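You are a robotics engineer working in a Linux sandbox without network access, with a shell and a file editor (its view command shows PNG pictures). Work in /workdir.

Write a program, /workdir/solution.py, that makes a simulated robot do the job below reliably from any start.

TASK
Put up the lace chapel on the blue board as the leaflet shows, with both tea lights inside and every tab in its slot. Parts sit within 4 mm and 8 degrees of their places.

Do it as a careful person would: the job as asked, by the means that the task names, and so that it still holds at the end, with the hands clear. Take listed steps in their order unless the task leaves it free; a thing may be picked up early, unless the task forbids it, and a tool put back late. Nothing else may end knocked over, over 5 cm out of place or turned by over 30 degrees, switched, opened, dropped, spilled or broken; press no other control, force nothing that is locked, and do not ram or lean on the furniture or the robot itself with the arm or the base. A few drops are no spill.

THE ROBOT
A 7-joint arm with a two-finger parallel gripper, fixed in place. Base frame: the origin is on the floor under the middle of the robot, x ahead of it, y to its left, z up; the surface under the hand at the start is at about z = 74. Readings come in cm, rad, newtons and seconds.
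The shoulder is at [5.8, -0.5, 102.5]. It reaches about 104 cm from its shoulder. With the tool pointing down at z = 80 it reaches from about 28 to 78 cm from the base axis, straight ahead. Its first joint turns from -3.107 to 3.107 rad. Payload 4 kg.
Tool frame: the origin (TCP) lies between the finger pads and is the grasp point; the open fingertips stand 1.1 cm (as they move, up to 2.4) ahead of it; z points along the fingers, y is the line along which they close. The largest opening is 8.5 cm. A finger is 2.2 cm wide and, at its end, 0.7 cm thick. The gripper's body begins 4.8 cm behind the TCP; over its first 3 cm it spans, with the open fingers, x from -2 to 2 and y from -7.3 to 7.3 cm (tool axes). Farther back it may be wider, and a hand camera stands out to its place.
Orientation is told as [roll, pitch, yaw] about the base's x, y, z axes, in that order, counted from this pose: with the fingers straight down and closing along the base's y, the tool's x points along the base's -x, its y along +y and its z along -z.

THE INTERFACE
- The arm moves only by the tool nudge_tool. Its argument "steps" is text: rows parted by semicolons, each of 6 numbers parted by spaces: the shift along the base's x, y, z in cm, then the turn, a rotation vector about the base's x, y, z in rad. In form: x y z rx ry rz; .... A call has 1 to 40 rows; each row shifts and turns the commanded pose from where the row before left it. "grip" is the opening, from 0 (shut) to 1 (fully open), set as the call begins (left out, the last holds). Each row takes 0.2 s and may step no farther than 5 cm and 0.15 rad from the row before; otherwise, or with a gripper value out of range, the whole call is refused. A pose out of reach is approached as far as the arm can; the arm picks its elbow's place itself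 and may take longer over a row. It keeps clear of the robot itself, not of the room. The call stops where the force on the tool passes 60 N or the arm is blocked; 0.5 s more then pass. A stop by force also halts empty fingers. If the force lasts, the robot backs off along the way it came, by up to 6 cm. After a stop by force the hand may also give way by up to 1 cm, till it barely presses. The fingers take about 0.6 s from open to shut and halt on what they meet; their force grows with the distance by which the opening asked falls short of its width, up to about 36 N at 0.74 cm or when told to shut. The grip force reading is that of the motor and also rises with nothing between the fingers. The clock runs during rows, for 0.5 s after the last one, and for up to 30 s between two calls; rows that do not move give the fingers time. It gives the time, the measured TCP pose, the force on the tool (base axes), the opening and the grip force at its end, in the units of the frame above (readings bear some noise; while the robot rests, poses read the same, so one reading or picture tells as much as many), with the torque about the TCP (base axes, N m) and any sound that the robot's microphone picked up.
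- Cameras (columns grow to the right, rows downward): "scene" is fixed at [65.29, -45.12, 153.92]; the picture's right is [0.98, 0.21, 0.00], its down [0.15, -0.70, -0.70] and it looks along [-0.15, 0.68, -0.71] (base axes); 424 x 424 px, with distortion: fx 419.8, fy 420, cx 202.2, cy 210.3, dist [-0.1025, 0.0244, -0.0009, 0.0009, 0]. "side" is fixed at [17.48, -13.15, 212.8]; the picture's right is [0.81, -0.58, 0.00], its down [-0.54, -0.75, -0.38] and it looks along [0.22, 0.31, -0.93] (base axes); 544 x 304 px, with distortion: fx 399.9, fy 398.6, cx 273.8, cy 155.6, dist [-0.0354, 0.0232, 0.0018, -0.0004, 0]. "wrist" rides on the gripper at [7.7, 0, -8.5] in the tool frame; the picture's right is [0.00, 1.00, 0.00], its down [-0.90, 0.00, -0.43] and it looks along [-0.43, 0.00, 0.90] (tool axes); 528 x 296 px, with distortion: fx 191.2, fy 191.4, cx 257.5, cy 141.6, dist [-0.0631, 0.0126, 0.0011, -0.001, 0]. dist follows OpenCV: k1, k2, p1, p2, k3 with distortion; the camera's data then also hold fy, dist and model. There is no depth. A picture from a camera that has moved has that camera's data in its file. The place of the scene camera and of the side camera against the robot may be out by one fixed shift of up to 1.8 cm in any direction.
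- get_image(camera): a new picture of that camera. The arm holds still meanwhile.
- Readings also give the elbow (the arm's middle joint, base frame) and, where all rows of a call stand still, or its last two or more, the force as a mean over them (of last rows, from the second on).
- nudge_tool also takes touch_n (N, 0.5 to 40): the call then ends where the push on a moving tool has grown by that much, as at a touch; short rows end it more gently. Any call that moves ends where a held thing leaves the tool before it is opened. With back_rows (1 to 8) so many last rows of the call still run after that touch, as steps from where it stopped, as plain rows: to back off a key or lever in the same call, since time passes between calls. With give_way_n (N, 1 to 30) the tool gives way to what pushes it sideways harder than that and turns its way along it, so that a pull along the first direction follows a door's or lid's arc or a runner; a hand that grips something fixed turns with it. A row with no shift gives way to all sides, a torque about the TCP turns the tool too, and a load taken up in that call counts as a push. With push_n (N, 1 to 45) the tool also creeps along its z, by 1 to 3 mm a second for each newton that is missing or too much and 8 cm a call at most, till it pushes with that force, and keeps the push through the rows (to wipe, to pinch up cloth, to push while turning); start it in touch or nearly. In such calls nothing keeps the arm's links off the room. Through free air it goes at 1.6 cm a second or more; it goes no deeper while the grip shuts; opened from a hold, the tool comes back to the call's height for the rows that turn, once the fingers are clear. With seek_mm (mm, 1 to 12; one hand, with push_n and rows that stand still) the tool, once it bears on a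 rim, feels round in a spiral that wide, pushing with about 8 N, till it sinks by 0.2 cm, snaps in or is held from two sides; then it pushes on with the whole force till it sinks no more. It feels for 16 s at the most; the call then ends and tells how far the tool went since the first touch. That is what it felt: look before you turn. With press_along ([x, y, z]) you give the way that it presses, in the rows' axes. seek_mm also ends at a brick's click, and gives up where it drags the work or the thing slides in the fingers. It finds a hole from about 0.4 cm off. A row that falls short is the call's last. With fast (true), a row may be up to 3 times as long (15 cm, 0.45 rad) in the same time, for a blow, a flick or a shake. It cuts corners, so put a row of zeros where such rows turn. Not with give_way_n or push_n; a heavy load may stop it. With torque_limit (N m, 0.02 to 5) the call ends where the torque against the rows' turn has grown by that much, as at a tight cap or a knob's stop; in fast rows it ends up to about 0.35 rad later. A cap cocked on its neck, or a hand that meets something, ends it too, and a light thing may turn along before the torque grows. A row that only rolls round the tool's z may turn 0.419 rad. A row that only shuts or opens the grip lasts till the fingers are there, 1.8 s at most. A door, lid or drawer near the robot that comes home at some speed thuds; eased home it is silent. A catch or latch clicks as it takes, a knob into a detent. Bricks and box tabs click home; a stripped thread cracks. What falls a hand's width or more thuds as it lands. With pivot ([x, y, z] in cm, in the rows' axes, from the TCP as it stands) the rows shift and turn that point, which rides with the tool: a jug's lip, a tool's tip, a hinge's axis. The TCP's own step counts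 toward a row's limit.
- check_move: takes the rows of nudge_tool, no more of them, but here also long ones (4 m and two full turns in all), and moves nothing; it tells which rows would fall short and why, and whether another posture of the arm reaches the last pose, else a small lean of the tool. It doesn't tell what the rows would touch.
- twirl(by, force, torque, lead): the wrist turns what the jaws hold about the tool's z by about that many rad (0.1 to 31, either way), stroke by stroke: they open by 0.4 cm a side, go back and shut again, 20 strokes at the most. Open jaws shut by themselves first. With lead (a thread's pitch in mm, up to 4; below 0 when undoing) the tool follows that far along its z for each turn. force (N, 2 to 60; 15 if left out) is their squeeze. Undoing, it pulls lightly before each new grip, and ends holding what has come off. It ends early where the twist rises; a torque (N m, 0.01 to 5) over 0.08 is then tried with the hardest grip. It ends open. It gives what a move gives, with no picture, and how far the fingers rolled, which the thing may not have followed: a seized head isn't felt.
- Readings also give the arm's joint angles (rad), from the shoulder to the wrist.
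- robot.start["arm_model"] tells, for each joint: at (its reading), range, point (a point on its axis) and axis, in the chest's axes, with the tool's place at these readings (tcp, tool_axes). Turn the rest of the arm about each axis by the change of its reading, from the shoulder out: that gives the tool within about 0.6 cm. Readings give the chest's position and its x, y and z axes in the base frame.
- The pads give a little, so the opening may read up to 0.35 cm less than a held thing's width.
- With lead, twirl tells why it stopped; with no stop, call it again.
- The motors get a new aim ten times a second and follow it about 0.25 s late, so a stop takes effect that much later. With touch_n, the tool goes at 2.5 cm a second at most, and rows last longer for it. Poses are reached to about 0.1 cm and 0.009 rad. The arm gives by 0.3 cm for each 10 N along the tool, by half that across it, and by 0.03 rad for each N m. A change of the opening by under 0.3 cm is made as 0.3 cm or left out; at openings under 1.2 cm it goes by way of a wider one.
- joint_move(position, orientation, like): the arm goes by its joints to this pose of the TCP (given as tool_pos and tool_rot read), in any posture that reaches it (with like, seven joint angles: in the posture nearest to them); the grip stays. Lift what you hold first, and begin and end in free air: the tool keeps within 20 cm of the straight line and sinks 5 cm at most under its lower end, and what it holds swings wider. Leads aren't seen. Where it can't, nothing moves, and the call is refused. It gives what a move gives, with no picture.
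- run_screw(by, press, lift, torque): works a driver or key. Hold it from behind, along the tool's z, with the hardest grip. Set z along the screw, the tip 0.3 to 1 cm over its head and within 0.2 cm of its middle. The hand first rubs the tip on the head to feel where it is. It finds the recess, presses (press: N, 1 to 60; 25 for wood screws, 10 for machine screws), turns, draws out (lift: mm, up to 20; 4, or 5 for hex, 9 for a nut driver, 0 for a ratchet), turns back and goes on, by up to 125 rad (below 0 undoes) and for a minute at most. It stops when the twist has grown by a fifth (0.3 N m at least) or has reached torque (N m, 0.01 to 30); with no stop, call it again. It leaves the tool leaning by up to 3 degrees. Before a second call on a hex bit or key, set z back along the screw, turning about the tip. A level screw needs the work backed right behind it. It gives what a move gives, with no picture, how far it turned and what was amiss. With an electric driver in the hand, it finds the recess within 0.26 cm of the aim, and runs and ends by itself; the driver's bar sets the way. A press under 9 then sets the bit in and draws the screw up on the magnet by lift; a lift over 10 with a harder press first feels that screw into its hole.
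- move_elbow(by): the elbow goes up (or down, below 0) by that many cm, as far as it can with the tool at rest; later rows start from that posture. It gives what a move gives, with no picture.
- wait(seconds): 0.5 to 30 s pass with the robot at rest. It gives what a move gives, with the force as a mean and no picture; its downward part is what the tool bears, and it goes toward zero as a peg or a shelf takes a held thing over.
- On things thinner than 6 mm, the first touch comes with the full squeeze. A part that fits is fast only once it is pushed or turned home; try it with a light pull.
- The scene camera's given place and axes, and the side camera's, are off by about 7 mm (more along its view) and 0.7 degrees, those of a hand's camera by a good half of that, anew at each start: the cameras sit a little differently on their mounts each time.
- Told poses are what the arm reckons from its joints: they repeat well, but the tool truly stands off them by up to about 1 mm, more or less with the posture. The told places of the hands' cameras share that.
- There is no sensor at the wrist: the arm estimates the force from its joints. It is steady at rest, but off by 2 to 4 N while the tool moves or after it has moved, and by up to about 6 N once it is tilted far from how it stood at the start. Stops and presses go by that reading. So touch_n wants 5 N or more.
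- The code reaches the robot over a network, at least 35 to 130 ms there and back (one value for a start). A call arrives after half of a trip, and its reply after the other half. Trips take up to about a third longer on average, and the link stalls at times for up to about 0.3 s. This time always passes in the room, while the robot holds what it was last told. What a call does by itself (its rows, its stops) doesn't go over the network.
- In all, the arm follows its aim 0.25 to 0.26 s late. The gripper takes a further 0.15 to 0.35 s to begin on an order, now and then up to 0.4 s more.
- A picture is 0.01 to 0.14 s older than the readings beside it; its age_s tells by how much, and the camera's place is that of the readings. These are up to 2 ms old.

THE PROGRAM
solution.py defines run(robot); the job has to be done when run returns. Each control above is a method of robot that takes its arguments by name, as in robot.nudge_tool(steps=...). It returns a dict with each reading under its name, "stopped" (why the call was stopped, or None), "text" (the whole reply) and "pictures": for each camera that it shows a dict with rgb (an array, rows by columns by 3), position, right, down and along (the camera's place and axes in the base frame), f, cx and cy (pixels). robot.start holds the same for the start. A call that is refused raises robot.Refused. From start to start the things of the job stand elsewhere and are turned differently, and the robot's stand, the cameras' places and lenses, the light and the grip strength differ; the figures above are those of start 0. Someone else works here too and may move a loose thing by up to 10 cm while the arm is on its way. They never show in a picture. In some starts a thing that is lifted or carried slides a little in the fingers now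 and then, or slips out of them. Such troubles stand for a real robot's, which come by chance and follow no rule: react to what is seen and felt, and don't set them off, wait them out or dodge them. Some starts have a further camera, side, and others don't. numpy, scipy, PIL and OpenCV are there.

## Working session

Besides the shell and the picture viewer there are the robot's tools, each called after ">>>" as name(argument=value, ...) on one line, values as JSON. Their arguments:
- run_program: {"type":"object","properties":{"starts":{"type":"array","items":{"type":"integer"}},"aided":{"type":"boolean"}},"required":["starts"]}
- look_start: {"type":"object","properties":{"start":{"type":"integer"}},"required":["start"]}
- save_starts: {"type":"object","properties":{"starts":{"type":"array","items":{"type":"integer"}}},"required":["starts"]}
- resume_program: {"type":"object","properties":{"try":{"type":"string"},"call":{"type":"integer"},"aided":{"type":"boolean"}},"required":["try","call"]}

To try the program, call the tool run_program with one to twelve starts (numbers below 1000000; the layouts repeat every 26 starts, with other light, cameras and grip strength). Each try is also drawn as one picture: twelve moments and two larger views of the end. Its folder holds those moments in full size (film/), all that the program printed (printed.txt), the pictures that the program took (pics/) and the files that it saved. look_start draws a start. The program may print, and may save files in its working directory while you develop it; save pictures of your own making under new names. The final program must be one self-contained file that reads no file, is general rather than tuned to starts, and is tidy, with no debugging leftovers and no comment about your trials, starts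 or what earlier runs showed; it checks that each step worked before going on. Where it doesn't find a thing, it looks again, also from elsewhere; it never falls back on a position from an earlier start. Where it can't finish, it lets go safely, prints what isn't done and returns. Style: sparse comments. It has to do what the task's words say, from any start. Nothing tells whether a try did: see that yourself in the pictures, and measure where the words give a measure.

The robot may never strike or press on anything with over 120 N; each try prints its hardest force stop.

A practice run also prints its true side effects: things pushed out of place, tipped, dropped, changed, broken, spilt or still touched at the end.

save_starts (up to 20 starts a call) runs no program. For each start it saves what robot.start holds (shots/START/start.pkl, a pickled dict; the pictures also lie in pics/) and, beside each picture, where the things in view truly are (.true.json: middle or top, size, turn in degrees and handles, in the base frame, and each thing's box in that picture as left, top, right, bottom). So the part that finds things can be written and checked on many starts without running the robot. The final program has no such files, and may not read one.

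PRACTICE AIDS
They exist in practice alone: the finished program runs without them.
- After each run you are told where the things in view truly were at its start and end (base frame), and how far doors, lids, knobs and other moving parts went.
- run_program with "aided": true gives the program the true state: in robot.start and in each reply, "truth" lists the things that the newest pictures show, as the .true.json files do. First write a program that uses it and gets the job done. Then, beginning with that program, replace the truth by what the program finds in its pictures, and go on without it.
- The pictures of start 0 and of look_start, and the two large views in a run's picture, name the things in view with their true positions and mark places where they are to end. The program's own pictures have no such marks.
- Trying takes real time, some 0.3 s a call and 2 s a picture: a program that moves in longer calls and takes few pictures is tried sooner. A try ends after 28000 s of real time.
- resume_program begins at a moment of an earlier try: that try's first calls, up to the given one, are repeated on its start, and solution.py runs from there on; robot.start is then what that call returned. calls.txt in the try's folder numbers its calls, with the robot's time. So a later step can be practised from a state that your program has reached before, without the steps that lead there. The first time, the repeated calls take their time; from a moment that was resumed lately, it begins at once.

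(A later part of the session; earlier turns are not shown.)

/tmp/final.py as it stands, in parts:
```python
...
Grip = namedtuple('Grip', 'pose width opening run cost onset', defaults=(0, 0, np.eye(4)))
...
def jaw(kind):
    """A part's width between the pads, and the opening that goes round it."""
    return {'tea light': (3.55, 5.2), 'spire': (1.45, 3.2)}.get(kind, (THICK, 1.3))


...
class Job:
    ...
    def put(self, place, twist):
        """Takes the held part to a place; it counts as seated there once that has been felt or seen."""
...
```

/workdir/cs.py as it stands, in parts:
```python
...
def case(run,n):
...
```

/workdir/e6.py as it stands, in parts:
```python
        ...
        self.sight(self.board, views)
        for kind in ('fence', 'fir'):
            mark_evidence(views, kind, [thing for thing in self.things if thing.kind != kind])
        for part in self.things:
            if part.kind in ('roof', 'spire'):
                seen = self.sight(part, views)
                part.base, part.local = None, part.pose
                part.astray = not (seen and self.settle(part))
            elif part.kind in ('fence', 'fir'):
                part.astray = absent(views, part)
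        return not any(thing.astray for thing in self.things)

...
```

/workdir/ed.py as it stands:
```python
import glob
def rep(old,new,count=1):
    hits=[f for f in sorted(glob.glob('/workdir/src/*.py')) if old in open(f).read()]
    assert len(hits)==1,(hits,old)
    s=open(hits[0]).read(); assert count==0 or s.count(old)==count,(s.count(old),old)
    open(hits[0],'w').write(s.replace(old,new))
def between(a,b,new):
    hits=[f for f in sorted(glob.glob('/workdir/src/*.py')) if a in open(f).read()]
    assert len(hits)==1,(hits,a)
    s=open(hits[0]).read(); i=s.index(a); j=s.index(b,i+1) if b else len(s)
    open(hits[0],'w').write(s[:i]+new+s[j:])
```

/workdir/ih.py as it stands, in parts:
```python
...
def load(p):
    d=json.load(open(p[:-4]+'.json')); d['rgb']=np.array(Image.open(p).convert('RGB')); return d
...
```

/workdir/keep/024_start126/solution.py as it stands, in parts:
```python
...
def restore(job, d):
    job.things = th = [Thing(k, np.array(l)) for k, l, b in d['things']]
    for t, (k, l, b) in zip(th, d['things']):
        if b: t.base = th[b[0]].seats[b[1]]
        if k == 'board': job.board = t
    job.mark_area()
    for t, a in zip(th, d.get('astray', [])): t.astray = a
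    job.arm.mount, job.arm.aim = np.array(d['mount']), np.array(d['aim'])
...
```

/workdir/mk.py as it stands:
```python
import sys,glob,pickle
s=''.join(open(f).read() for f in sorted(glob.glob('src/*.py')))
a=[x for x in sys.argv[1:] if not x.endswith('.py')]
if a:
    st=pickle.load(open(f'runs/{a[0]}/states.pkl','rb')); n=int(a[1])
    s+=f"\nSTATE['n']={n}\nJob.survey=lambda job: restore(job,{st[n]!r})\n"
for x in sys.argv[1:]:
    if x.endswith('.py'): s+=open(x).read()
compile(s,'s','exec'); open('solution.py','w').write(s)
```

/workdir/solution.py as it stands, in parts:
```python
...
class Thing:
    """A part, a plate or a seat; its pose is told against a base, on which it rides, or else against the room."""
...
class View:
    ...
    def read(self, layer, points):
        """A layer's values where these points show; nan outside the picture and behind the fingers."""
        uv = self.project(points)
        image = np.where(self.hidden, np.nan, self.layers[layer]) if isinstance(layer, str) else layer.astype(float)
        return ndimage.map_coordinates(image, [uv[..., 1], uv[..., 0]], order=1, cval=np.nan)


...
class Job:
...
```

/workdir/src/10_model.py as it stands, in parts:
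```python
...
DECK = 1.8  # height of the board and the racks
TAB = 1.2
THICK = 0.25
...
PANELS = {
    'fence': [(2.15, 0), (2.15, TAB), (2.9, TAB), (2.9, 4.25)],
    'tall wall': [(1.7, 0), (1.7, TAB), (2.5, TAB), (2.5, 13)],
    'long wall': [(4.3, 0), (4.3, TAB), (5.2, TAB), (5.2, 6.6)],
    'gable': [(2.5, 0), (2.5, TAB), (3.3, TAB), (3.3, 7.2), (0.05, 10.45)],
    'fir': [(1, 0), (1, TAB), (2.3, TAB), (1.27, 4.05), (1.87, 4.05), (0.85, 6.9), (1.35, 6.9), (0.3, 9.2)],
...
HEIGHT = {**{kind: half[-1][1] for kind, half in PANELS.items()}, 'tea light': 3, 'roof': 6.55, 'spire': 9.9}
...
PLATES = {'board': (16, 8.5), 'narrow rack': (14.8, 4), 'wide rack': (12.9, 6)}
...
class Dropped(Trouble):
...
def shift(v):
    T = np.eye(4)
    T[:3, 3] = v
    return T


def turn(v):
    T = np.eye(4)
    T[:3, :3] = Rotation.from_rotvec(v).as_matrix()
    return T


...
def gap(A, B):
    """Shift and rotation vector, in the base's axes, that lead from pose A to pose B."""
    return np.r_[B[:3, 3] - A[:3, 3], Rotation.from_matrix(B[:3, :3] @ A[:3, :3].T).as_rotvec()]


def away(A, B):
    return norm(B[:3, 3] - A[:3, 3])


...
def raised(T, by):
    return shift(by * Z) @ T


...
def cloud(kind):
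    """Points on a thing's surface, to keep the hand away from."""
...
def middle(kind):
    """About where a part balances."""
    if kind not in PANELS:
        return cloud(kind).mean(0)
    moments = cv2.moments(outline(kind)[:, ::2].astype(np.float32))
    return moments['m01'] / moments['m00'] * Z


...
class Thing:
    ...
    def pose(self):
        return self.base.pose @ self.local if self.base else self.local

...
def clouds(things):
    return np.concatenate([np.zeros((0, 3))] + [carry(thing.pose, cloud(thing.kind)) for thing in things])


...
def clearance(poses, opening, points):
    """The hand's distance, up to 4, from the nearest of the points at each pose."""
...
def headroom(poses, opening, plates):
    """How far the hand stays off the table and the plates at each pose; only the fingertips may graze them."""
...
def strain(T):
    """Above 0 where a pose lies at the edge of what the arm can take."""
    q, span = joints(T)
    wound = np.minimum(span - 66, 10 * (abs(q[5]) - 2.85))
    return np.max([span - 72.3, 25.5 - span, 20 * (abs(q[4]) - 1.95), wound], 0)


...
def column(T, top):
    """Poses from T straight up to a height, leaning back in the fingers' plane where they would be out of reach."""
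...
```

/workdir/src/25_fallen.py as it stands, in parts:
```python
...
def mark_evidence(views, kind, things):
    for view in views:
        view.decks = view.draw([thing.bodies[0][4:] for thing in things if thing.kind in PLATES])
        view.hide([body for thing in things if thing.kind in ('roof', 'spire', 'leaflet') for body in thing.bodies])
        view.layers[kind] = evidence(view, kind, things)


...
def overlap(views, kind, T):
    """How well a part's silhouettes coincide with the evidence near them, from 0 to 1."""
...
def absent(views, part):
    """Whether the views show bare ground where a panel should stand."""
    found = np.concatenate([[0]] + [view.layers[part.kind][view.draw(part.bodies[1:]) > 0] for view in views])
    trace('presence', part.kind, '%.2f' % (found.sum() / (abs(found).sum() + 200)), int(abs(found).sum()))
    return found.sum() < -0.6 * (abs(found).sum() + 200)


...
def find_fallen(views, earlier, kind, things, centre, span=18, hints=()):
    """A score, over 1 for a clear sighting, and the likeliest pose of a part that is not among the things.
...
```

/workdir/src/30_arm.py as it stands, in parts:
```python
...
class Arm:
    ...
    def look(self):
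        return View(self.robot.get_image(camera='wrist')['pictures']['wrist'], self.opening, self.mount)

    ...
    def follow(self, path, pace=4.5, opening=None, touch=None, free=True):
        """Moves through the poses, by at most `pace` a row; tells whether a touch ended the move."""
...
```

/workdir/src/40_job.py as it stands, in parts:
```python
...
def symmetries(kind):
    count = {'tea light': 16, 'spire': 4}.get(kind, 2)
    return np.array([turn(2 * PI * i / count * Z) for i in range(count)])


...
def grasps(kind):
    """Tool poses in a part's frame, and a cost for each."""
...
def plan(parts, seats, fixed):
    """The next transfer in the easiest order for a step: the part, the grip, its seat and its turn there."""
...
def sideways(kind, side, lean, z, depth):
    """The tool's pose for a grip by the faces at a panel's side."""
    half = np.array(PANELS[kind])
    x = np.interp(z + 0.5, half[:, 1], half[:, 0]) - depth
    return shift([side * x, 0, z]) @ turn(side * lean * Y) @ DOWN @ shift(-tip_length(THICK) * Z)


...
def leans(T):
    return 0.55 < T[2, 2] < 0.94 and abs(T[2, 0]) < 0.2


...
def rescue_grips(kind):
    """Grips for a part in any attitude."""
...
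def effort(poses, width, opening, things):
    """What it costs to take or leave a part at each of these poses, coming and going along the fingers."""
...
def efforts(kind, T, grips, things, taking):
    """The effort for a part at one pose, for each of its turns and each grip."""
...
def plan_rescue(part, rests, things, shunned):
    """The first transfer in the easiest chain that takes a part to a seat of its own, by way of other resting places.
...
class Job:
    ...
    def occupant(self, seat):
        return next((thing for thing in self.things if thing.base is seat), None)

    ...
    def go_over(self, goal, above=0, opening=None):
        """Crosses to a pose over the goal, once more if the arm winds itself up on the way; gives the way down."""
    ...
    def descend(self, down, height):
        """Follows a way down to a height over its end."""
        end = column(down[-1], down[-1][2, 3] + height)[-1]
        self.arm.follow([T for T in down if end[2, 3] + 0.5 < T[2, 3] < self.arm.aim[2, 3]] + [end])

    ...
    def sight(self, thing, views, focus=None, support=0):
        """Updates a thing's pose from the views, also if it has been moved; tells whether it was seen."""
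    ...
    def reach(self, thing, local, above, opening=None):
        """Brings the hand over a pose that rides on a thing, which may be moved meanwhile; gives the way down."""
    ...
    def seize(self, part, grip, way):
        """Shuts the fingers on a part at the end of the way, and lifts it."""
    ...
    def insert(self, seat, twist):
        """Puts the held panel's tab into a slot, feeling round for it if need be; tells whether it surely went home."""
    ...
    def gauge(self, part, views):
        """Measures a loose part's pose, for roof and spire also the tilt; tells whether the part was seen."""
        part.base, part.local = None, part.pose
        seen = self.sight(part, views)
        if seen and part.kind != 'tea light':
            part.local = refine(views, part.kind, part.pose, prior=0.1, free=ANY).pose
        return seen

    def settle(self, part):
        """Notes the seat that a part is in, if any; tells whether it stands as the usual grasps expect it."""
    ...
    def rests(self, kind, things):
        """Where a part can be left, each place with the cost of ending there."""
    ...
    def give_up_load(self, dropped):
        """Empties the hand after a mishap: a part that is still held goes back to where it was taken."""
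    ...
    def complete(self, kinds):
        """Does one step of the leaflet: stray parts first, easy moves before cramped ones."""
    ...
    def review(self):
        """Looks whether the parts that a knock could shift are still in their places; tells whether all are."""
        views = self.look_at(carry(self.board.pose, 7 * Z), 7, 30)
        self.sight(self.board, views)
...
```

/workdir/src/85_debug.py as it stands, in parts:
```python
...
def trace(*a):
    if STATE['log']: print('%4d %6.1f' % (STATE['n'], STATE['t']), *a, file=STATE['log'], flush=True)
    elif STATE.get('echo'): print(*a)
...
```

```bash
cd /workdir && cat > /tmp/e.py <<'E'
import sys; sys.path.insert(0,'/workdir')
from ed import *
rep('@@@','''        for kind in ('fence', 'fir'):
            odd = find_fallen(views, self.first_views, kind, self.things, self.board.pose[:3, 3])[1]
            spare = overlap(views, kind, odd) > 0.3
            trace('spare', kind, '%.2f' % overlap(views, kind, odd))
            mark_evidence(views, kind, [thing for thing in self.things if thing.kind != kind])
            for part in [thing for thing in self.things if thing.kind == kind]:
                part.astray = absent(views, part) or spare and away(*[odd, part.pose] @ shift(middle(kind))) < 8
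        for part in [thing for thing in self.things if thing.kind in ('roof', 'spire')]:
            part.astray = not (self.gauge(part, views) and self.settle(part))
''')
E
python3 /tmp/e.py
cat > g631b.py <<'E'
from cs import *
c=case('065_start631',769); j=c.job; part=c.part
T=np.array([[-0.754, -0.498, 0.429, 55.552], [0.657, -0.57, 0.493, 17.407], [-0.001, 0.654, 0.757, 75.624], [0.0, 0.0, 0.0, 1.0]]); T[:3,:3]=Rotation.from_matrix(T[:3,:3]).as_matrix()
part.local=T; STATE['echo']=1
for k in PANELS: print(k,len(rescue_grips(k)),sum(g.props for g in rescue_grips(k)))
t=time.time()
g,place,tw=plan_rescue(part,j.rests('fir',c.others),c.others,[]); print(time.time()-t,g.props,gap(np.eye(4),g.onset))
gs=rescue_grips('fir'); e=efforts('fir',T,gs,c.others,True).min(0)+[g.cost for g in gs]
for i in np.argsort(e)[:8]: print(e[i].round(1),gs[i][1:3],gs[i].pose[:3,3],gs[i].pose[:3,2],norm(gap(np.eye(4),gs[i].onset)[3:]))
E
python3 g631b.py
```

```text
fence 459 24
tall wall 936 72
long wall 640 40
gable 704 112
fir 564 72
RESCUE cost 130.6 = pick 111.9 (own 31.3) put 0.5 then 18.2 w (4.6, 6.0) at [-0.   2.1  1.4] dir [ 0.   -0.99  0.16] to deck wide rack
8.326724290847778 False [0. 0. 0. 0. 0. 0.]
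111.9 (4.6, 6.0) [-0.     2.083  1.448] [ 0.    -0.988  0.156] 0.0
123.8 (4.6, 6.0) [0.    1.894 1.464] [ 0.    -0.988 -0.156] 0.0
125.0 (4.6, 6.0) [-0.    -1.894  1.464] [ 0.     0.988 -0.156] 0.0
126.0 (4.6, 6.0) [0.    1.201 1.943] [ 0.    -0.707 -0.707] 0.0
126.9 (4.6, 6.0) [-0.    -1.201  1.943] [ 0.     0.707 -0.707] 0.0
127.1 (4.6, 6.0) [0.    2.198 1.32 ] [ 0.    -0.891 -0.454] 0.0
127.1 (4.6, 6.0) [-0.    -2.198  1.32 ] [ 0.     0.891 -0.454] 0.0
131.0 (4.6, 6.0) [0.    2.003 1.461] [ 0.    -0.891 -0.454] 0.0
```

```bash
cd /workdir && cat > g631c.py <<'E'
from cs import *
c=case('065_start631',769); j=c.job; part=c.part; things=c.others; kind='fir'
T=np.array([[-0.754, -0.498, 0.429, 55.552], [0.657, -0.57, 0.493, 17.407], [-0.001, 0.654, 0.757, 75.624], [0.0, 0.0, 0.0, 1.0]]); T[:3,:3]=Rotation.from_matrix(T[:3,:3]).as_matrix()
plates=[t for t in things if t.kind in PLATES]; print(middle('fir'))
rows=[]
for s,side,lean,z,slant,op,depth in product((0,1),(1,-1),(0.45,0.65,0.85,1.05),np.arange(2.2,7,.7),(-.65,-.4,.4,.65),(2.0,2.5,3.2),(0.7,1.1,1.6)):
    G=sideways(kind,side,lean,z,depth); C=shift((z+.4)*Z); on=inv(G)@C@turn(slant*X)@inv(C)@G
    P=(T@symmetries(kind)[s]@G@on)[None]
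    if abs(P[0,2,1])>.5 or P[0,:3,2]@j.board.pose[:3,0]>0: continue
    own=clearance([G@on@shift(-d*Z) for d in range(5)],op,cloud(kind)).min()
    if own<.1: continue
    st=[P@shift(-d*Z) for d in (0,2.5,5)]; st+=[raised(st[-1],5),raised(P,1.4),raised(P,3)]
    r=[clearance(q,op,clouds([t for t in things if t.kind=='fir']))[0] for q in st]
    r2=min(clearance(q,op,clouds([t for t in things if t.kind=='leaflet']))[0] for q in st)
    rows.append((effort(P,THICK,op,things)[0],s,side,lean,round(z,1),slant,op,depth,'strain',' '.join('%.1f'%strain(q)[0] for q in st),'floor %.1f'%headroom(P,op,plates)[0],' '.join('%.1f'%a for a in r),'leaf %.1f'%r2))
for r in sorted(rows,key=lambda r:r[0])[:12]: print('%.1f'%r[0],*r[1:])
for L in (.45,.65,.85,1.05):
    for r in sorted([r for r in rows if r[3]==L],key=lambda r:-min(map(float,r[11].split())))[:2]: print('%.1f'%r[0],*r[1:])
E
python3 g631c.py
```

```text
[0.   0.   4.04]
12.0 0 -1 0.65 3.6 -0.65 3.2 0.7 strain -3.5 -2.3 -1.0 0.5 -3.5 -3.4 floor 1.9 0.4 1.0 2.4 4.0 0.4 0.6 leaf 4.0
12.7 1 1 0.65 3.6 0.65 3.2 0.7 strain -3.5 -2.3 -1.0 0.5 -3.5 -3.4 floor 1.9 0.4 1.1 2.5 4.0 0.4 0.6 leaf 4.0
103.1 0 -1 0.65 5.7 -0.65 3.2 0.7 strain -3.0 -1.7 -0.4 1.8 -2.9 -2.7 floor 3.4 -0.6 -0.2 2.2 4.0 -0.6 -0.6 leaf 4.0
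103.8 1 1 0.65 5.7 0.65 3.2 0.7 strain -3.0 -1.7 -0.4 1.8 -2.9 -2.7 floor 3.4 -0.6 0.2 2.2 4.0 -0.6 -0.6 leaf 4.0
1000.0 0 -1 0.45 2.2 -0.4 3.2 0.7 strain -2.2 -0.8 1.5 5.5 -2.1 -2.0 floor 0.5 0.3 0.7 1.2 3.3 0.3 0.7 leaf 4.0
1000.0 0 -1 0.45 2.9 -0.4 3.2 0.7 strain -1.9 -0.6 2.4 5.6 -1.8 -1.7 floor 1.0 0.2 0.3 0.7 3.4 0.2 0.3 leaf 4.0
1000.0 0 -1 0.45 3.6 -0.4 3.2 0.7 strain -1.3 0.2 4.4 5.7 -1.2 -1.1 floor 1.5 -0.2 0.3 1.3 4.0 -0.2 0.2 leaf 4.0
1000.0 0 -1 0.45 3.6 -0.4 3.2 1.1 strain -1.5 -0.2 4.4 5.7 -1.4 -1.3 floor 1.5 -0.4 -0.2 0.8 3.9 -0.4 -0.2 leaf 4.0
1000.0 0 -1 0.45 4.3 -0.4 3.2 0.7 strain -1.0 0.8 4.5 5.8 -0.9 -0.7 floor 2.1 -0.6 -0.2 1.3 4.0 -0.6 -0.3 leaf 4.0
1000.0 0 -1 0.45 4.3 -0.4 3.2 1.1 strain -1.3 0.3 4.5 5.8 -1.2 -1.0 floor 2.1 -0.8 -0.6 0.8 4.0 -0.8 -0.6 leaf 4.0
1000.0 0 -1 0.45 5.0 -0.4 2.5 0.7 strain -0.8 1.5 4.6 5.9 -0.7 -0.2 floor 2.6 -0.8 -0.4 1.3 4.0 -0.7 -0.5 leaf 4.0
1000.0 0 -1 0.45 5.0 -0.4 3.2 0.7 strain -0.8 1.5 4.6 5.9 -0.7 -0.2 floor 2.6 -0.8 -0.4 1.3 4.0 -0.8 -0.6 leaf 4.0
1000.0 0 -1 0.45 2.2 -0.4 3.2 0.7 strain -2.2 -0.8 1.5 5.5 -2.1 -2.0 floor 0.5 0.3 0.7 1.2 3.3 0.3 0.7 leaf 4.0
1000.0 1 1 0.45 2.2 0.4 3.2 0.7 strain -2.2 -0.8 1.5 5.5 -2.1 -2.0 floor 0.5 0.3 0.7 1.4 3.4 0.3 0.6 leaf 4.0
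1000.0 0 -1 0.65 2.2 -0.4 2.0 0.7 strain 1.6 4.9 5.5 6.7 2.0 2.5 floor 0.4 1.3 1.5 2.3 4.0 1.4 1.5 leaf 4.0
1000.0 1 1 0.65 2.2 0.4 2.0 0.7 strain 1.6 4.9 5.5 6.7 2.0 2.5 floor 0.4 1.3 1.5 2.4 4.0 1.3 1.5 leaf 4.0
1000.0 0 -1 0.85 2.2 -0.4 2.0 0.7 strain 5.7 6.2 6.7 7.8 6.0 6.4 floor -0.6 1.5 1.8 3.1 4.0 1.6 1.6 leaf 4.0
1000.0 1 1 0.85 2.2 0.4 2.0 0.7 strain 5.7 6.2 6.7 7.8 6.0 6.4 floor 0.3 1.5 1.8 3.1 4.0 1.6 1.6 leaf 4.0
1000.0 0 -1 1.05 2.2 -0.4 2.0 0.7 strain 6.9 7.4 8.3 8.8 7.2 7.5 floor -2.3 1.7 2.1 3.7 4.0 1.7 1.8 leaf 4.0
1000.0 1 1 1.05 2.2 0.4 2.0 0.7 strain 6.9 7.4 8.3 8.8 7.2 7.5 floor -0.7 1.7 2.1 3.7 4.0 1.7 1.8 leaf 4.0
```

```bash
cd /workdir && cat > /tmp/e.py <<'E'
import sys; sys.path.insert(0,'/workdir')
from ed import *
between('''    heights = np.arange(middle(kind)[2], HEIGHT[kind] - 2, 0.8)''','''def leans(T)''','''    heights = middle(kind)[2] + [-0.45, 0.55, 2.3][:int(HEIGHT[kind] / 3)]
    slants, depths = (-0.7, -0.45, 0.45, 0.7), (0.25, 0.65)
    for side, lean, z, slant, depth in product((1, -1), (0.5, 0.65, 0.85), heights, slants, depths):
        G, contact = sideways(kind, side, lean, z, depth), shift((z + 0.5) * Z)
        onset = inv(G) @ contact @ turn(slant * X) @ inv(contact) @ G
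        if clearance([G @ onset @ shift(-d * Z) for d in range(5)], 3.2, cloud(kind)).min() > 0.1:
            yield Grip(G, THICK, 3.2, 5, 20 - 6 * depth, onset, True)


''')
E
python3 /tmp/e.py; python3 g631b.py; cat mc.py | head -30
```

```text
fence 483 48
tall wall 940 76
long wall 680 80
gable 716 124
fir 620 128
RESCUE cost 19.2 = pick 18.3 (own 16.1) put 0.9 then 0.0 w (0.25, 3.2) at [-2.7  0.   5.5] dir [ 0.61  0.   -0.8 ] to fir board
8.90935492515564 True [ 0.201  0.911  0.265  0.557  0.    -0.424]
18.3 (0.25, 3.2) [-2.66   0.     5.503] [ 0.605  0.    -0.796] 0.7
19.1 (0.25, 3.2) [2.66  0.    5.503] [-0.605  0.    -0.796] 0.7
20.2 (0.25, 3.2) [-2.758  0.     5.699] [ 0.479  0.    -0.878] 0.6999999999999998
20.2 (0.25, 3.2) [-3.06   0.     5.503] [ 0.605  0.    -0.796] 0.7
21.0 (0.25, 3.2) [2.758 0.    5.699] [-0.479  0.    -0.878] 0.7
21.0 (0.25, 3.2) [3.06  0.    5.503] [-0.605  0.    -0.796] 0.7
59.0 (0.25, 3.2) [-2.4    0.     6.699] [ 0.479  0.    -0.878] 0.6999999999999998
59.3 (0.25, 3.2) [-2.703  0.     6.503] [ 0.605  0.    -0.796] 0.7
import pickle,glob,sys,types
from multiprocessing import Pool
exec(open('/workdir/solution.py').read())
def one(r):
    st=pickle.load(open(r+'/states.pkl','rb')); L=open(r+'/log.txt').read().split('\n'); out=[]
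    rng=np.random.default_rng(int(r[-3:]))
    for kind,step in (('tea light',('tea light',)),('spire',('spire',)),('roof',('roof',))):
        n=[int(l[:4]) for l in L if ' == '+kind in l]
        if not n: continue
        for _ in range(5):
            job=Job.__new__(Job); job.arm=types.SimpleNamespace(); restore(job,st[n[0]])
            parts=[t for t in job.things if t.kind in step and t.root is not job.board]; p=parts[rng.integers(len(parts))]
            others=[t for t in job.things if t is not p]; tree=KDTree(clouds(others)[:,:2])
            for _ in range(50):
                a=rng.uniform(0,2*PI); T=shift(rng.uniform(6,10)*np.array([np.cos(a),np.sin(a),0]))@p.pose
                gapc=tree.query(carry(T,cloud(kind))[:,:2])[0].min()
                if gapc>1.5 and all(outside(t.bodies[0][4:,:2],T[None,:2,3])[0]>0 for t in others if t.kind in PLATES): break
            p.local=T
            seats=[s for s in free_seats(job.things,{kind}) if s.base is job.board]
            part,grip,seat,twist=plan([p],seats[:1],others)
            s=float(strain(raised(part.pose@grip.pose,LIFT))); room=float(clearance(part.pose@grip.pose,grip.opening,clouds(others))[0])
            extra=''
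            if s>0.7:
                g,pl,_=plan_rescue(p,job.rests(kind,others),others,[]); extra='rescue %.0f %s strain %.1f'%(g.cost,pl.kind,strain(p.pose@g.pose@g.onset))
            out.append((grip.cost,r[-3:],kind,xyt(T).round(0),'strain %.1f room %.1f gap %.1f'%(s,room,gapc),extra))
    return out
if __name__=='__main__':
    R={}
    for r in sorted(glob.glob('runs/04[238]_*/states.pkl')+glob.glob('runs/055_*/states.pkl')+glob.glob('runs/061_*/states.pkl')): R[int(r.split('start')[1][:3])%26]=r[:-11]
    O=sum(Pool(2).map(one,R.values()),[])
```

```bash
cd /workdir && python3 mk.py && cat > mc2.py <<'E'
import pickle,glob,sys,types
from multiprocessing import Pool
exec(open('/workdir/solution.py').read())
def one(r):
    st=pickle.load(open(r+'/states.pkl','rb')); out=[]
    for a,b,foot in ((-1,-2,0),(-2,-1,0),(-1,-2,1.5),(-2,-1,1.5),(-1,-2,-1),(-2,-1,-1)):
        j=Job.__new__(Job); j.arm=types.SimpleNamespace(); restore(j,st[min(st)])
        S=j.board.seats
        j.things=[t for t in j.things if t.kind not in HEIGHT]+[Thing(s.kind,np.eye(4),s) for s in S if s is not S[a]]
        sg=np.sign(S[b].local[1,3]-S[a].local[1,3]); th=np.arcsin((5.8-foot)/9.2)
        T=j.board.pose@shift([13.4,S[a].local[1,3]+sg*foot,1.75])@turn(-sg*th*X)
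        p=Thing('fir',T); gs=rescue_grips('fir')
        e=efforts('fir',T,gs,j.things,True).min(0)+[g.cost for g in gs]; i=e.argmin()
        out.append('%4.0f %.1f'%(e[i],gs[i].opening))
    return r[-3:]+' | '+' | '.join(out)
if __name__=='__main__':
    R={}
    for r in sorted(glob.glob('runs/04[238]_*/states.pkl')+glob.glob('runs/055_*/states.pkl')+glob.glob('runs/065_*/states.pkl')): R[int(r.split('start')[1][:3])%26]=r[:-11]
    for o in Pool(2).map(one,R.values()): print(o)
E
time python3 mc2.py
```

```text
594 |   20 3.2 |   10 1.3 |   57 3.2 |   23 1.3 |   46 3.2 |   10 1.3
595 |   37 3.2 |    9 1.3 |   59 3.2 |   23 1.3 |   84 3.4 |   10 1.3
596 |  109 6.0 |   98 1.3 |   83 1.3 |   84 1.3 |   90 3.4 |  104 1.3
597 |    9 1.3 |   18 3.2 |   11 1.3 |   32 1.3 |   10 1.3 |   17 3.2
598 |    9 1.3 |   20 3.2 |   12 1.3 |   34 3.2 |   10 1.3 |   21 3.2
599 |   18 3.2 |   10 1.3 |   34 3.2 |   23 1.3 |   17 3.2 |   10 1.3
600 |    9 1.3 |   10 1.3 |   11 1.3 |   12 1.3 |   10 1.3 |   12 1.3
601 |   18 3.2 |   10 1.3 |   34 3.2 |   12 1.3 |   17 3.2 |   10 1.3
628 |    9 1.3 |   20 3.2 |   12 1.3 |   34 3.2 |   10 1.3 |   46 3.2
629 |   20 3.2 |   10 1.3 |   57 3.2 |   23 1.3 |   47 3.2 |   10 1.3
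630 |   10 1.3 |   18 3.2 |   12 1.3 |   11 1.3 |   10 1.3 |   17 3.2
631 |   18 3.2 |   10 1.3 |   57 3.2 |   23 1.3 |   19 3.2 |   10 1.3
592 |  111 1.3 |   98 1.3 |   83 1.3 |   83 1.3 |   84 3.4 |  104 1.3
593 |    9 1.3 |   18 3.2 |   11 1.3 |   18 1.3 |   10 1.3 |   17 3.2
632 |   18 3.2 |   10 1.3 |   34 3.2 |   23 1.3 |   17 3.2 |   10 1.3
633 |    9 1.3 |   20 3.2 |   12 1.3 |   34 3.2 |   10 1.3 |   78 3.2
634 |    9 1.3 |    9 1.3 |   11 1.3 |   12 1.3 |   10 1.3 |   10 1.3
635 |  111 1.3 |   98 1.3 |   84 1.3 |   83 1.3 |  114 1.3 |  104 1.3
636 |  109 1.3 |   10 1.3 |   78 3.2 |   51 3.2 |   90 3.4 |   10 1.3
637 |    9 1.3 |   98 1.3 |   12 1.3 |   59 3.2 |   10 1.3 |  104 1.3
638 |  111 1.3 |   98 1.3 |   85 1.3 |   83 1.3 |   90 3.4 |  104 1.3
639 |  109 6.0 |   98 1.3 |   83 1.3 |   83 1.3 |   84 3.4 |  104 1.3
real	0m58.274s
user	1m47.167s
sys	0m0.474s
```

```bash
cd /workdir && cat mk.py; python3 -c "
import pickle;print(sorted(pickle.load(open('runs/065_start631/states.pkl','rb'))))"; python3 mk.py 065_start631 769 x/here.py; tail -25 solution.py
```

```text
import sys,glob,pickle
s=''.join(open(f).read() for f in sorted(glob.glob('src/*.py')))
a=[x for x in sys.argv[1:] if not x.endswith('.py')]
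if a:
    st=pickle.load(open(f'runs/{a[0]}/states.pkl','rb')); n=int(a[1])
    s+=f"\nSTATE['n']={n}\nJob.survey=lambda job: restore(job,{st[n]!r})\n"
for x in sys.argv[1:]:
    if x.endswith('.py'): s+=open(x).read()
compile(s,'s','exec'); open('solution.py','w').write(s)
[47, 74, 100, 129, 157, 185, 227, 243, 268, 285, 312, 340, 368, 397, 432, 465, 484, 507, 526, 553, 583, 609, 635, 663, 680, 697, 736, 752, 769, 778, 795, 803, 820, 837, 844, 860, 866, 882, 889, 906, 921, 938, 960, 979, 1001, 1019, 1035]
class Spy:
    def __init__(s, r): s.r = r; s.start = r.start; s.Refused = r.Refused; s.calls = []
    def __getattr__(s, name):
        def f(**k):
            out = getattr(s.r, name)(**k); STATE['n'] += 1; STATE['t'] = out.get('time_s', STATE['t'])
            STATE['opening'] = out.get('grip_width', STATE.get('opening'))
            for p in (out.get('pictures') or {}).values(): p['n'], p['opening'] = STATE['n'], STATE['opening']
            s.calls.append((STATE['n'], name, k, {a: b for a, b in out.items() if a != 'pictures'}))
            odd = {a: b for a, b in out.items() if 'sound' in a or 'reach' in a or (a == 'stopped' and b)}
            if odd: trace('!!', odd)
            return out
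        return f
_run = run
def run(robot):
    import pickle
    STATE['log'] = open('log.txt', 'w'); spy = Spy(robot)
    try: _run(spy)
    finally: pickle.dump(spy.calls, open('calls.pkl', 'wb'))

STATE['n']=769
Job.survey=lambda job: restore(job,{'things': [('board', [[0.7658579453185677, 0.6430098036518737, 0.0, 45.721042240651286], [-0.6430098036518733, 0.7658579453185681, 0.0, 26.367057447145672], [0.0, 0.0, 0.9999999999999986, 74.0], [0.0, 0.0, 0.0, 1.0]], None), ('leaflet', [[0.7086697742912604, 0.7055403255703914, 0.0, 70.0], [-0.7055403255703914, 0.7086697742912604, 0.0, 31.0], [0.0, 0.0, 1.0, 74.0], [0.0, 0.0, 0.0, 1.0]], None), ('leaflet', [[0.6944181792510162, 0.7195716728205074, 0.0, 6.0], [-0.7195716728205074, 0.6944181792510162, 0.0, 88.66666666666667], [0.0, 0.0, 1.0, 74.0], [0.0, 0.0, 0.0, 1.0]], None), ('narrow rack', [[0.7053603740218286, -0.7088488857011673, 0.0, 28.027798070200596], [0.7088488857011671, 0.7053603740218288, 0.0, 42.32568896902578], [0.0, 0.0, 0.9999999999999997, 74.0], [0.0, 0.0, 0.0, 1.0]], None), ('wide rack', [[0.8025669160591946, -0.5965621051049362, 0.0, 67.07835013420862], [0.5965621051049362, 0.8025669160591946, 0.0, 9.589898033278853], [0.0, 0.0, 0.999999999999999, 74.0], [0.0, 0.0, 0.0, 1.0]], None), ('tea light', [[0.7075577998545345, -0.7066554746586275, 0.0, -0.023086145820879977], [0.7066554746586275, 0.7075577998545346, 0.0, 0.009129845028787997], [0.0, 0.0, 1.0, 0.0], [0.0, 0.0, 0.0, 1.0]], (0, 0)), ('tea light', [[0.7071870571213312, -0.7070264961372177, 0.0, -0.045448953215384336], [0.7070264961372177, 0.7071870571213312, 0.0, -0.032069348840224166], [0.0, 0.0, 1.0, 0.0], [0.0, 0.0, 0.0, 1.0]], (0, 1)), ('gable', [[-1.0, -1.2246467991473532e-16, 0.0, 0.0], [1.2246467991473532e-16, -1.0, 0.0, 0.0], [0.0, 0.0, 1.0, 0.0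], [0.0, 0.0, 0.0, 1.0]], (0, 4)), ('gable', [[1.0, 0.0, 0.0, 0.0], [0.0, 1.0, 0.0, 0.0], [0.0, 0.0, 1.0, 0.0], [0.0, 0.0, 0.0, 1.0]], (0, 5)), ('long wall', [[-1.0, -1.2246467991473532e-16, 0.0, 0.0], [1.2246467991473532e-16, -1.0, 0.0, 0.0], [0.0, 0.0, 1.0, 0.0], [0.0, 0.0, 0.0, 1.0]], (0, 2)), ('long wall', [[1.0, 0.0, 0.0, 0.0], [0.0, 1.0, 0.0, 0.0], [0.0, 0.0, 1.0, 0.0], [0.0, 0.0, 0.0, 1.0]], (0, 3)), ('tall wall', [[1.0, 0.0, 0.0, 0.0], [0.0, 1.0, 0.0, 0.0], [0.0, 0.0, 1.0, 0.0], [0.0, 0.0, 0.0, 1.0]], (0, 6)), ('tall wall', [[1.0, 0.0, 0.0, 0.0], [0.0, 1.0, 0.0, 0.0], [0.0, 0.0, 1.0, 0.0], [0.0, 0.0, 0.0, 1.0]], (0, 7)), ('tall wall', [[-1.0, -1.2246467991473532e-16, 0.0, 0.0], [1.2246467991473532e-16, -1.0, 0.0, 0.0], [0.0, 0.0, 1.0, 0.0], [0.0, 0.0, 0.0, 1.0]], (0, 8)), ('tall wall', [[-1.0, -1.2246467991473532e-16, 0.0, 0.0], [1.2246467991473532e-16, -1.0, 0.0, 0.0], [0.0, 0.0, 1.0, 0.0], [0.0, 0.0, 0.0, 1.0]], (0, 9)), ('spire', [[0.9992960363020186, -0.014045795759101901, 0.0347871736789383, -0.018759671997930383], [0.014821134070230455, 0.9996452050699401, -0.02213137965762117, 0.07990170869507551], [-0.03446397852754781, 0.02263138533477589, 0.9991496657567782, -0.06734942283495116], [0.0, 0.0, 0.0, 1.0]], (0, 10)), ('roof', [[0.999993907867429, 0.003353095649054151, 0.000970039997544329, 0.07264463043003033], [-0.003369206400791353, 0.9998478855168584, 0.01711298558685421, 0.08817424604990265], [-0.0009125109628978734, -0.017116149597246128, 0.999853091582313, -0.1655831859229835], [0.0, 0.0, 0.0, 1.0]], (0, 11)), ('fence', [[-1.0, -1.2246467991473532e-16, 0.0, 0.0], [1.2246467991473532e-16, -1.0, 0.0, 0.0], [0.0, 0.0, 1.0, 0.0], [0.0, 0.0, 0.0, 1.0]], (0, 15)), ('fence', [[1.0, 0.0, 0.0, 0.0], [0.0, 1.0, 0.0, 0.0], [0.0, 0.0, 1.0, 0.0], [0.0, 0.0, 0.0, 1.0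]], (0, 12)), ('fence', [[-1.0, -1.2246467991473532e-16, 0.0, 0.0], [1.2246467991473532e-16, -1.0, 0.0, 0.0], [0.0, 0.0, 1.0, 0.0], [0.0, 0.0, 0.0, 1.0]], (0, 13)), ('fence', [[-1.0, -1.2246467991473532e-16, 0.0, 0.0], [1.2246467991473532e-16, -1.0, 0.0, 0.0], [0.0, 0.0, 1.0, 0.0], [0.0, 0.0, 0.0, 1.0]], (0, 14)), ('fir', [[-1.0, -1.2246467991473532e-16, 0.0, 0.0], [1.2246467991473532e-16, -1.0, 0.0, 0.0], [0.0, 0.0, 1.0, 0.0], [0.0, 0.0, 0.0, 1.0]], (0, 17)), ('fir', [[-0.7535791467632532, -0.49783716041730436, 0.42927454067438275, 55.5522678164746], [0.6573566274001553, -0.5698574909454719, 0.493097053759627, 17.406987297727966], [-0.0008567243783578581, 0.6537741213301168, 0.7566892785697265, 75.62429139527295], [0.0, 0.0, 0.0, 1.0]], None), ('fir', [[1.0, 0.0, 0.0, 0.0], [0.0, 1.0, 0.0, 0.0], [0.0, 0.0, 1.0, 0.0], [0.0, 0.0, 0.0, 1.0]], (0, 16))], 'mount': [[0.9999887506699356, -0.0014276714332508915, -0.004523304970934227, -0.015255226457772744], [0.0014374967581512604, 0.99999661310487, 0.002169650169811021, -0.014148838775761825], [0.0045201921034070626, -0.0021761279989319844, 0.9999874160859629, 0.06604612562346505], [0.0, 0.0, 0.0, 1.0]], 'aim': [[-0.3809017786473867, 0.8674334338275208, 0.32011415604664123, 42.51], [0.9245500743083156, 0.3614386981986289, 0.12070305522632255, 13.47], [-0.010999778168008876, 0.34193757518394585, -0.9396582887186055, 92.03], [0.0, 0.0, 0.0, 1.0]], 'area': [[36.699023650300404, 74.259867078057], [4.007133380290138, 50.080907679874805], [6.7563870032458375, 43.210565292725164], [14.775504156528422, 34.70065738032146], [20.449054660423478, 29.060548810466425], [60.353716315684885, -2.853473753002609], [70.42593012244373, -6.648112334896376], [71.1053046995334, -6.826187637313862], [71.80111143416366, -6.730722369440874], [79.87236983017323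, -2.8954009160544256], [80.46401836834279, -2.516966461216242], [80.86580974709518, -1.9409245206536587], [101.17848205643207, 33.261029999080726], [72.1230213104904, 62.18818334746677]], 'astray': [False, False, False, False, False, False, False, False, False, False, False, False, False, False, False, False, False, False, False, False, False, False, True, False]})

_restore = restore
def restore(job, d):
    _restore(job, d); job.arm.aim = job.arm.pose
```

>>> resume_program(try="065_start631", call=769)

```text
start 631: the program ran to its end; ended at 2605 s after 687 calls; force stops 1, the hardest at 64 N; side effects: none; picture: runs/066_start631/film.png
truly, at the start (base frame, cm): blue slotted board middle [45.7, 26.4, 75.1], turned -40.0 degrees; lace fence middle [18.8, 32.9, 76.8], turned -45.0 degrees; lace fence middle [21.4, 35.6, 76.8], turned -45.0 degrees; lace fence middle [24.1, 38.3, 76.8], turned -45.0 degrees; lace fence middle [26.8, 41.0, 76.8], turned -45.0 degrees; tall lace wall middle [29.5, 43.8, 81.1], turned -45.0 degrees; tall lace wall middle [32.2, 46.5, 81.1], turned -45.0 degrees; tall lace wall middle [34.9, 49.2, 81.1], turned -45.0 degrees; tall lace wall middle [37.5, 51.9, 81.1], turned -45.0 degrees; lace fir middle [58.0, 2.8, 79.2], turned -53.0 degrees; lace fir middle [61.1, 5.1, 79.2], turned -53.0 degrees; lace fir middle [64.1, 7.4, 79.2], turned -53.0 degrees; long lace wall middle [67.2, 9.6, 77.9], turned -53.0 degrees; long lace wall middle [70.2, 11.9, 77.9], turned -53.0 degrees; lace gable middle [73.3, 14.2, 79.9], turned -53.0 degrees; lace gable middle [76.3, 16.4, 79.9], turned -53.0 degrees
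truly, at the end (base frame, cm): blue slotted board middle [45.7, 26.3, 75.1], turned -40.0 degrees; lace fence middle [16.1, 29.3, 76.8], turned -45.0 degrees; lace fence middle [18.7, 32.0, 76.8], turned -45.0 degrees; lace fence middle [21.4, 34.7, 76.8], turned -45.0 degrees; lace fence middle [24.1, 37.4, 76.8], turned -45.0 degrees; tall lace wall middle [26.8, 40.1, 81.1], turned -45.0 degrees; tall lace wall middle [29.6, 42.9, 81.1], turned -45.0 degrees; tall lace wall middle [32.2, 45.6, 81.1], turned -45.0 degrees; tall lace wall middle [44.1, 35.1, 81.1], turned 140.0 degrees; lace fir middle [55.7, 17.4, 79.2], turned -40.0 degrees; lace fir middle [61.0, 5.1, 79.2], turned -53.0 degrees; lace fir middle [64.1, 7.3, 79.2], turned -53.0 degrees; long lace wall middle [48.2, 23.2, 78.6], turned -40.0 degrees; long lace wall middle [52.7, 28.8, 77.9], turned -40.0 degrees; lace gable middle [54.7, 22.5, 79.9], turned 50.0 degrees; lace gable middle [46.2, 29.5, 79.9], turned 50.0 degrees
Stopped: the fingers did not get the spire
Not in place: 1 x spire, 1 x roof, 4 x fence, 2 x fir
```

```bash
cd /workdir && cat > x/firfir.py <<'E'

_ins=Job.insert; _left=[0,1.2,0,-0.8]
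def _lean(job,seat,twist):
    S=job.board.seats
    if seat not in S[-2:] or not _left: return _ins(job,seat,twist)
    other=S[-1] if seat is S[-2] else S[-2]
    if not job.occupant(other) or job.grip.run: return _ins(job,seat,twist)
    arm,plate=job.arm,seat.base; foot=_left.pop(0)
    sg=np.sign(other.local[1,3]-seat.local[1,3])
    job.descend(job.reach(plate, seat.local@shift(TAB*Z)@twist@inv(job.hold), 5), 4)
    job.sight(plate,[arm.look()],seat.local[:3,3])
    R=seat.local.copy(); R[:3,3]=0
    def at(a,h): return plate.pose@shift([13.4,seat.local[1,3]+sg*foot,DECK+h])@turn(-sg*a*X)@R@twist@inv(job.hold)
    a=next((a for a in (.3,.25,.2,.15) if strain(at(a,.5))<0),.1)
    arm.follow([at(0,2),at(a,.6),at(a,.1)],pace=.8,touch=6)
    trace('FORCED lean',foot,a); arm.least_opening=0; arm.grip(1.3); raise Dropped('forced')
Job.insert=_lean
_ef=efforts
def efforts(kind,T,grips,things,taking):
    return _ef(kind,T,grips,things,taking)+[45*(taking and leans(T) and not g.props) for g in grips]
def _build(job):
    job.complete(('fir',))
    while _left:
        n=len(_left); seat=job.board.seats[-1-n%2]; part=job.occupant(seat); part.base,part.local=None,part.pose
        grip=Grip(grasps('fir')[0][grasps('fir')[1].argmin()],*jaw('fir'))
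        _,grip,_,twist=plan([part],[seat],[t for t in job.things if t is not part and t is not job.board])
        goal=part.pose@grip.pose; job.descend(job.go_over(goal,9,1.3),5); job.seize(part,grip,column(goal,goal[2,3]+5)[::-1])
        try: job.put(seat,twist)
        except Dropped: job.give_up_load(True)
        job.complete(('fir',))
        if len(_left)==n: break
    trace('review',job.review())
Job.build=_build
E
python3 mk.py x/firfir.py
```

```text
(no output)
```

>>> run_program(starts=[631,630,599,628])

```text
start 631: the program ran to its end; ended at 1018 s after 507 calls; force stops 0; side effects: none; picture: runs/067_start631/film.png
truly, at the start (base frame, cm): blue slotted board middle [45.7, 26.4, 75.1], turned -40.0 degrees; lace fence middle [18.8, 32.9, 76.8], turned -45.0 degrees; lace fence middle [21.4, 35.6, 76.8], turned -45.0 degrees; lace fence middle [24.1, 38.3, 76.8], turned -45.0 degrees; lace fence middle [26.8, 41.0, 76.8], turned -45.0 degrees; tall lace wall middle [29.5, 43.8, 81.1], turned -45.0 degrees; tall lace wall middle [32.2, 46.5, 81.1], turned -45.0 degrees; tall lace wall middle [34.9, 49.2, 81.1], turned -45.0 degrees; tall lace wall middle [37.5, 51.9, 81.1], turned -45.0 degrees; lace fir middle [58.0, 2.8, 79.2], turned -53.0 degrees; lace fir middle [61.1, 5.1, 79.2], turned -53.0 degrees; lace fir middle [64.1, 7.4, 79.2], turned -53.0 degrees; long lace wall middle [67.2, 9.6, 77.9], turned -53.0 degrees; long lace wall middle [70.2, 11.9, 77.9], turned -53.0 degrees; lace gable middle [73.3, 14.2, 79.9], turned -53.0 degrees; lace gable middle [76.3, 16.4, 79.9], turned -53.0 degrees
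truly, at the end (base frame, cm): blue slotted board middle [45.7, 26.3, 75.1], turned -40.0 degrees; lace fence middle [18.8, 32.9, 76.8], turned -45.0 degrees; lace fence middle [21.4, 35.6, 76.8], turned -45.0 degrees; lace fence middle [24.1, 38.3, 76.8], turned -45.0 degrees; lace fence middle [26.8, 41.0, 76.8], turned -45.0 degrees; tall lace wall middle [29.5, 43.8, 81.1], turned -45.0 degrees; tall lace wall middle [32.2, 46.5, 81.1], turned -45.0 degrees; tall lace wall middle [34.9, 49.2, 81.1], turned -45.0 degrees; tall lace wall middle [37.5, 51.9, 81.1], turned -45.0 degrees; lace fir middle [38.3, 38.4, 79.2], turned -40.0 degrees; lace fir middle [59.5, 22.0, 79.2], turned -40.0 degrees; lace fir middle [55.7, 17.4, 79.2], turned -40.0 degrees; long lace wall middle [67.1, 9.6, 77.9], turned -53.0 degrees; long lace wall middle [70.1, 11.8, 77.9], turned -53.0 degrees; lace gable middle [73.2, 14.1, 79.9], turned -53.0 degrees; lace gable middle [76.2, 16.4, 79.9], turned -53.0 degrees
Not in place: 2 x tea light, 2 x long wall, 2 x gable, 4 x tall wall, 1 x spire, 1 x roof, 4 x fence

start 630: the program ran to its end; ended at 1001 s after 512 calls; force stops 0; side effects: none; picture: runs/067_start630/film.png
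truly, at the start (base frame, cm): blue slotted board middle [45.5, 25.8, 75.1], turned 134.0 degrees; lace fence middle [22.3, 36.8, 76.8], turned -45.0 degrees; lace fence middle [25.0, 39.5, 76.8], turned -45.0 degrees; lace fence middle [27.7, 42.2, 76.8], turned -45.0 degrees; lace fence middle [30.4, 44.9, 76.8], turned -45.0 degrees; tall lace wall middle [33.1, 47.7, 81.1], turned -45.0 degrees; tall lace wall middle [35.8, 50.3, 81.1], turned -45.0 degrees; tall lace wall middle [38.5, 53.0, 81.1], turned -45.0 degrees; tall lace wall middle [41.2, 55.7, 81.1], turned -45.0 degrees; lace fir middle [61.7, 4.4, 79.2], turned -38.0 degrees; lace fir middle [64.0, 7.4, 79.2], turned -38.0 degrees; lace fir middle [66.4, 10.4, 79.2], turned -38.0 degrees; long lace wall middle [68.7, 13.4, 77.9], turned -38.0 degrees; long lace wall middle [71.0, 16.4, 77.9], turned -38.0 degrees; lace gable middle [73.4, 19.4, 79.9], turned -38.0 degrees; lace gable middle [75.7, 22.4, 79.9], turned -38.0 degrees
truly, at the end (base frame, cm): blue slotted board middle [45.4, 25.8, 75.1], turned 134.0 degrees; lace fence middle [22.3, 36.8, 76.8], turned -45.0 degrees; lace fence middle [25.0, 39.5, 76.8], turned -45.0 degrees; lace fence middle [27.7, 42.2, 76.8], turned -45.0 degrees; lace fence middle [30.4, 44.9, 76.8], turned -45.0 degrees; tall lace wall middle [33.1, 47.7, 81.1], turned -45.0 degrees; tall lace wall middle [35.8, 50.3, 81.1], turned -45.0 degrees; tall lace wall middle [38.5, 53.0, 81.1], turned -45.0 degrees; tall lace wall middle [41.2, 55.7, 81.1], turned -45.0 degrees; lace fir middle [51.5, 13.0, 79.2], turned -46.0 degrees; lace fir middle [32.2, 31.6, 79.2], turned 134.0 degrees; lace fir middle [36.5, 35.8, 79.2], turned 134.0 degrees; long lace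 wall middle [68.6, 13.4, 77.9], turned -38.0 degrees; long lace wall middle [71.0, 16.4, 77.9], turned -38.0 degrees; lace gable middle [73.3, 19.4, 79.9], turned -38.0 degrees; lace gable middle [75.6, 22.4, 79.9], turned -38.0 degrees
Not in place: 2 x tea light, 2 x long wall, 2 x gable, 4 x tall wall, 1 x spire, 1 x roof, 4 x fence

start 599: the program ran to its end; ended at 1478 s after 759 calls; force stops 0; side effects: none; picture: runs/067_start599/film.png
truly, at the start (base frame, cm): blue slotted board middle [48.0, -20.2, 75.1], turned -105.0 degrees; lace fence middle [35.5, 3.4, 76.8], turned -90.0 degrees; lace fence middle [39.3, 3.4, 76.8], turned -90.0 degrees; lace fence middle [43.1, 3.4, 76.8], turned -90.0 degrees; lace fence middle [46.9, 3.4, 76.8], turned -90.0 degrees; tall lace wall middle [50.8, 3.4, 81.1], turned -90.0 degrees; tall lace wall middle [54.6, 3.5, 81.1], turned -90.0 degrees; tall lace wall middle [58.4, 3.5, 81.1], turned -90.0 degrees; tall lace wall middle [62.2, 3.5, 81.1], turned -90.0 degrees; lace fir middle [28.3, -48.5, 79.2], turned -87.0 degrees; lace fir middle [32.1, -48.2, 79.2], turned -87.0 degrees; lace fir middle [35.8, -48.0, 79.2], turned -87.0 degrees; long lace wall middle [39.6, -47.8, 77.9], turned -87.0 degrees; long lace wall middle [43.4, -47.6, 77.9], turned -87.0 degrees; lace gable middle [47.2, -47.4, 79.9], turned -87.0 degrees; lace gable middle [51.0, -47.2, 79.9], turned -87.0 degrees
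truly, at the end (base frame, cm): blue slotted board middle [47.5, -20.7, 75.1], turned -104.0 degrees; lace fence middle [35.5, 3.4, 76.8], turned -90.0 degrees; lace fence middle [39.3, 3.4, 76.8], turned -90.0 degrees; lace fence middle [43.1, 3.4, 76.8], turned -90.0 degrees; lace fence middle [46.9, 3.4, 76.8], turned -90.0 degrees; tall lace wall middle [50.8, 3.4, 81.1], turned -90.0 degrees; tall lace wall middle [54.6, 3.5, 81.1], turned -90.0 degrees; tall lace wall middle [58.4, 3.5, 81.1], turned -90.0 degrees; tall lace wall middle [62.2, 3.5, 81.1], turned -90.0 degrees; lace fir middle [43.8, -33.6, 79.2], turned -104.0 degrees; lace fir middle [49.7, -35.0, 79.2], turned -104.0 degrees; lace fir middle [55.1, -8.8, 79.2], turned 76.0 degrees; long lace wall middle [39.5, -47.8, 77.9], turned -87.0 degrees; long lace wall middle [43.3, -47.6, 77.9], turned -87.0 degrees; lace gable middle [47.1, -47.4, 79.9], turned -87.0 degrees; lace gable middle [50.9, -47.2, 79.9], turned -87.0 degrees
Not in place: 2 x tea light, 2 x long wall, 2 x gable, 4 x tall wall, 1 x spire, 1 x roof, 4 x fence

start 628: the program ran to its end; ended at 1331 s after 812 calls; force stops 0; side effects: none; picture: runs/067_start628/film.png
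truly, at the start (base frame, cm): blue slotted board middle [49.7, -22.7, 75.1], turned 177.0 degrees; lace fence middle [32.1, -5.9, 76.8], turned -83.0 degrees; lace fence middle [35.9, -5.5, 76.8], turned -83.0 degrees; lace fence middle [39.7, -5.0, 76.8], turned -83.0 degrees; lace fence middle [43.4, -4.5, 76.8], turned -83.0 degrees; tall lace wall middle [47.3, -4.0, 81.1], turned -83.0 degrees; tall lace wall middle [51.1, -3.5, 81.1], turned -83.0 degrees; tall lace wall middle [54.9, -3.1, 81.1], turned -83.0 degrees; tall lace wall middle [58.6, -2.6, 81.1], turned -83.0 degrees; lace fir middle [35.6, -58.9, 79.2], turned -70.0 degrees; lace fir middle [39.2, -57.6, 79.2], turned -70.0 degrees; lace fir middle [42.7, -56.3, 79.2], turned -70.0 degrees; long lace wall middle [46.3, -55.0, 77.9], turned -70.0 degrees; long lace wall middle [49.9, -53.6, 77.9], turned -70.0 degrees; lace gable middle [53.4, -52.3, 79.9], turned -70.0 degrees; lace gable middle [57.0, -51.0, 79.9], turned -70.0 degrees
truly, at the end (base frame, cm): blue slotted board middle [49.6, -23.0, 75.1], turned 177.0 degrees; lace fence middle [32.1, -5.9, 76.8], turned -83.0 degrees; lace fence middle [35.9, -5.5, 76.8], turned -83.0 degrees; lace fence middle [39.7, -5.0, 76.8], turned -83.0 degrees; lace fence middle [43.4, -4.5, 76.8], turned -83.0 degrees; tall lace wall middle [47.3, -4.0, 81.1], turned -83.0 degrees; tall lace wall middle [51.1, -3.5, 81.1], turned -83.0 degrees; tall lace wall middle [54.9, -3.1, 81.1], turned -83.0 degrees; tall lace wall middle [58.6, -2.6, 81.1], turned -83.0 degrees; lace fir middle [62.8, -28.1, 79.2], turned -3.0 degrees; lace fir middle [35.9, -27.8, 79.2], turned -3.0 degrees; lace fir middle [36.2, -21.8, 79.2], turned -3.0 degrees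; long lace wall middle [46.2, -55.0, 77.9], turned -70.0 degrees; long lace wall middle [49.8, -53.7, 77.9], turned -70.0 degrees; lace gable middle [53.4, -52.4, 79.9], turned -70.0 degrees; lace gable middle [56.9, -51.1, 79.9], turned -70.0 degrees
Not in place: 2 x tea light, 2 x long wall, 2 x gable, 4 x tall wall, 1 x spire, 1 x roof, 4 x fence
```

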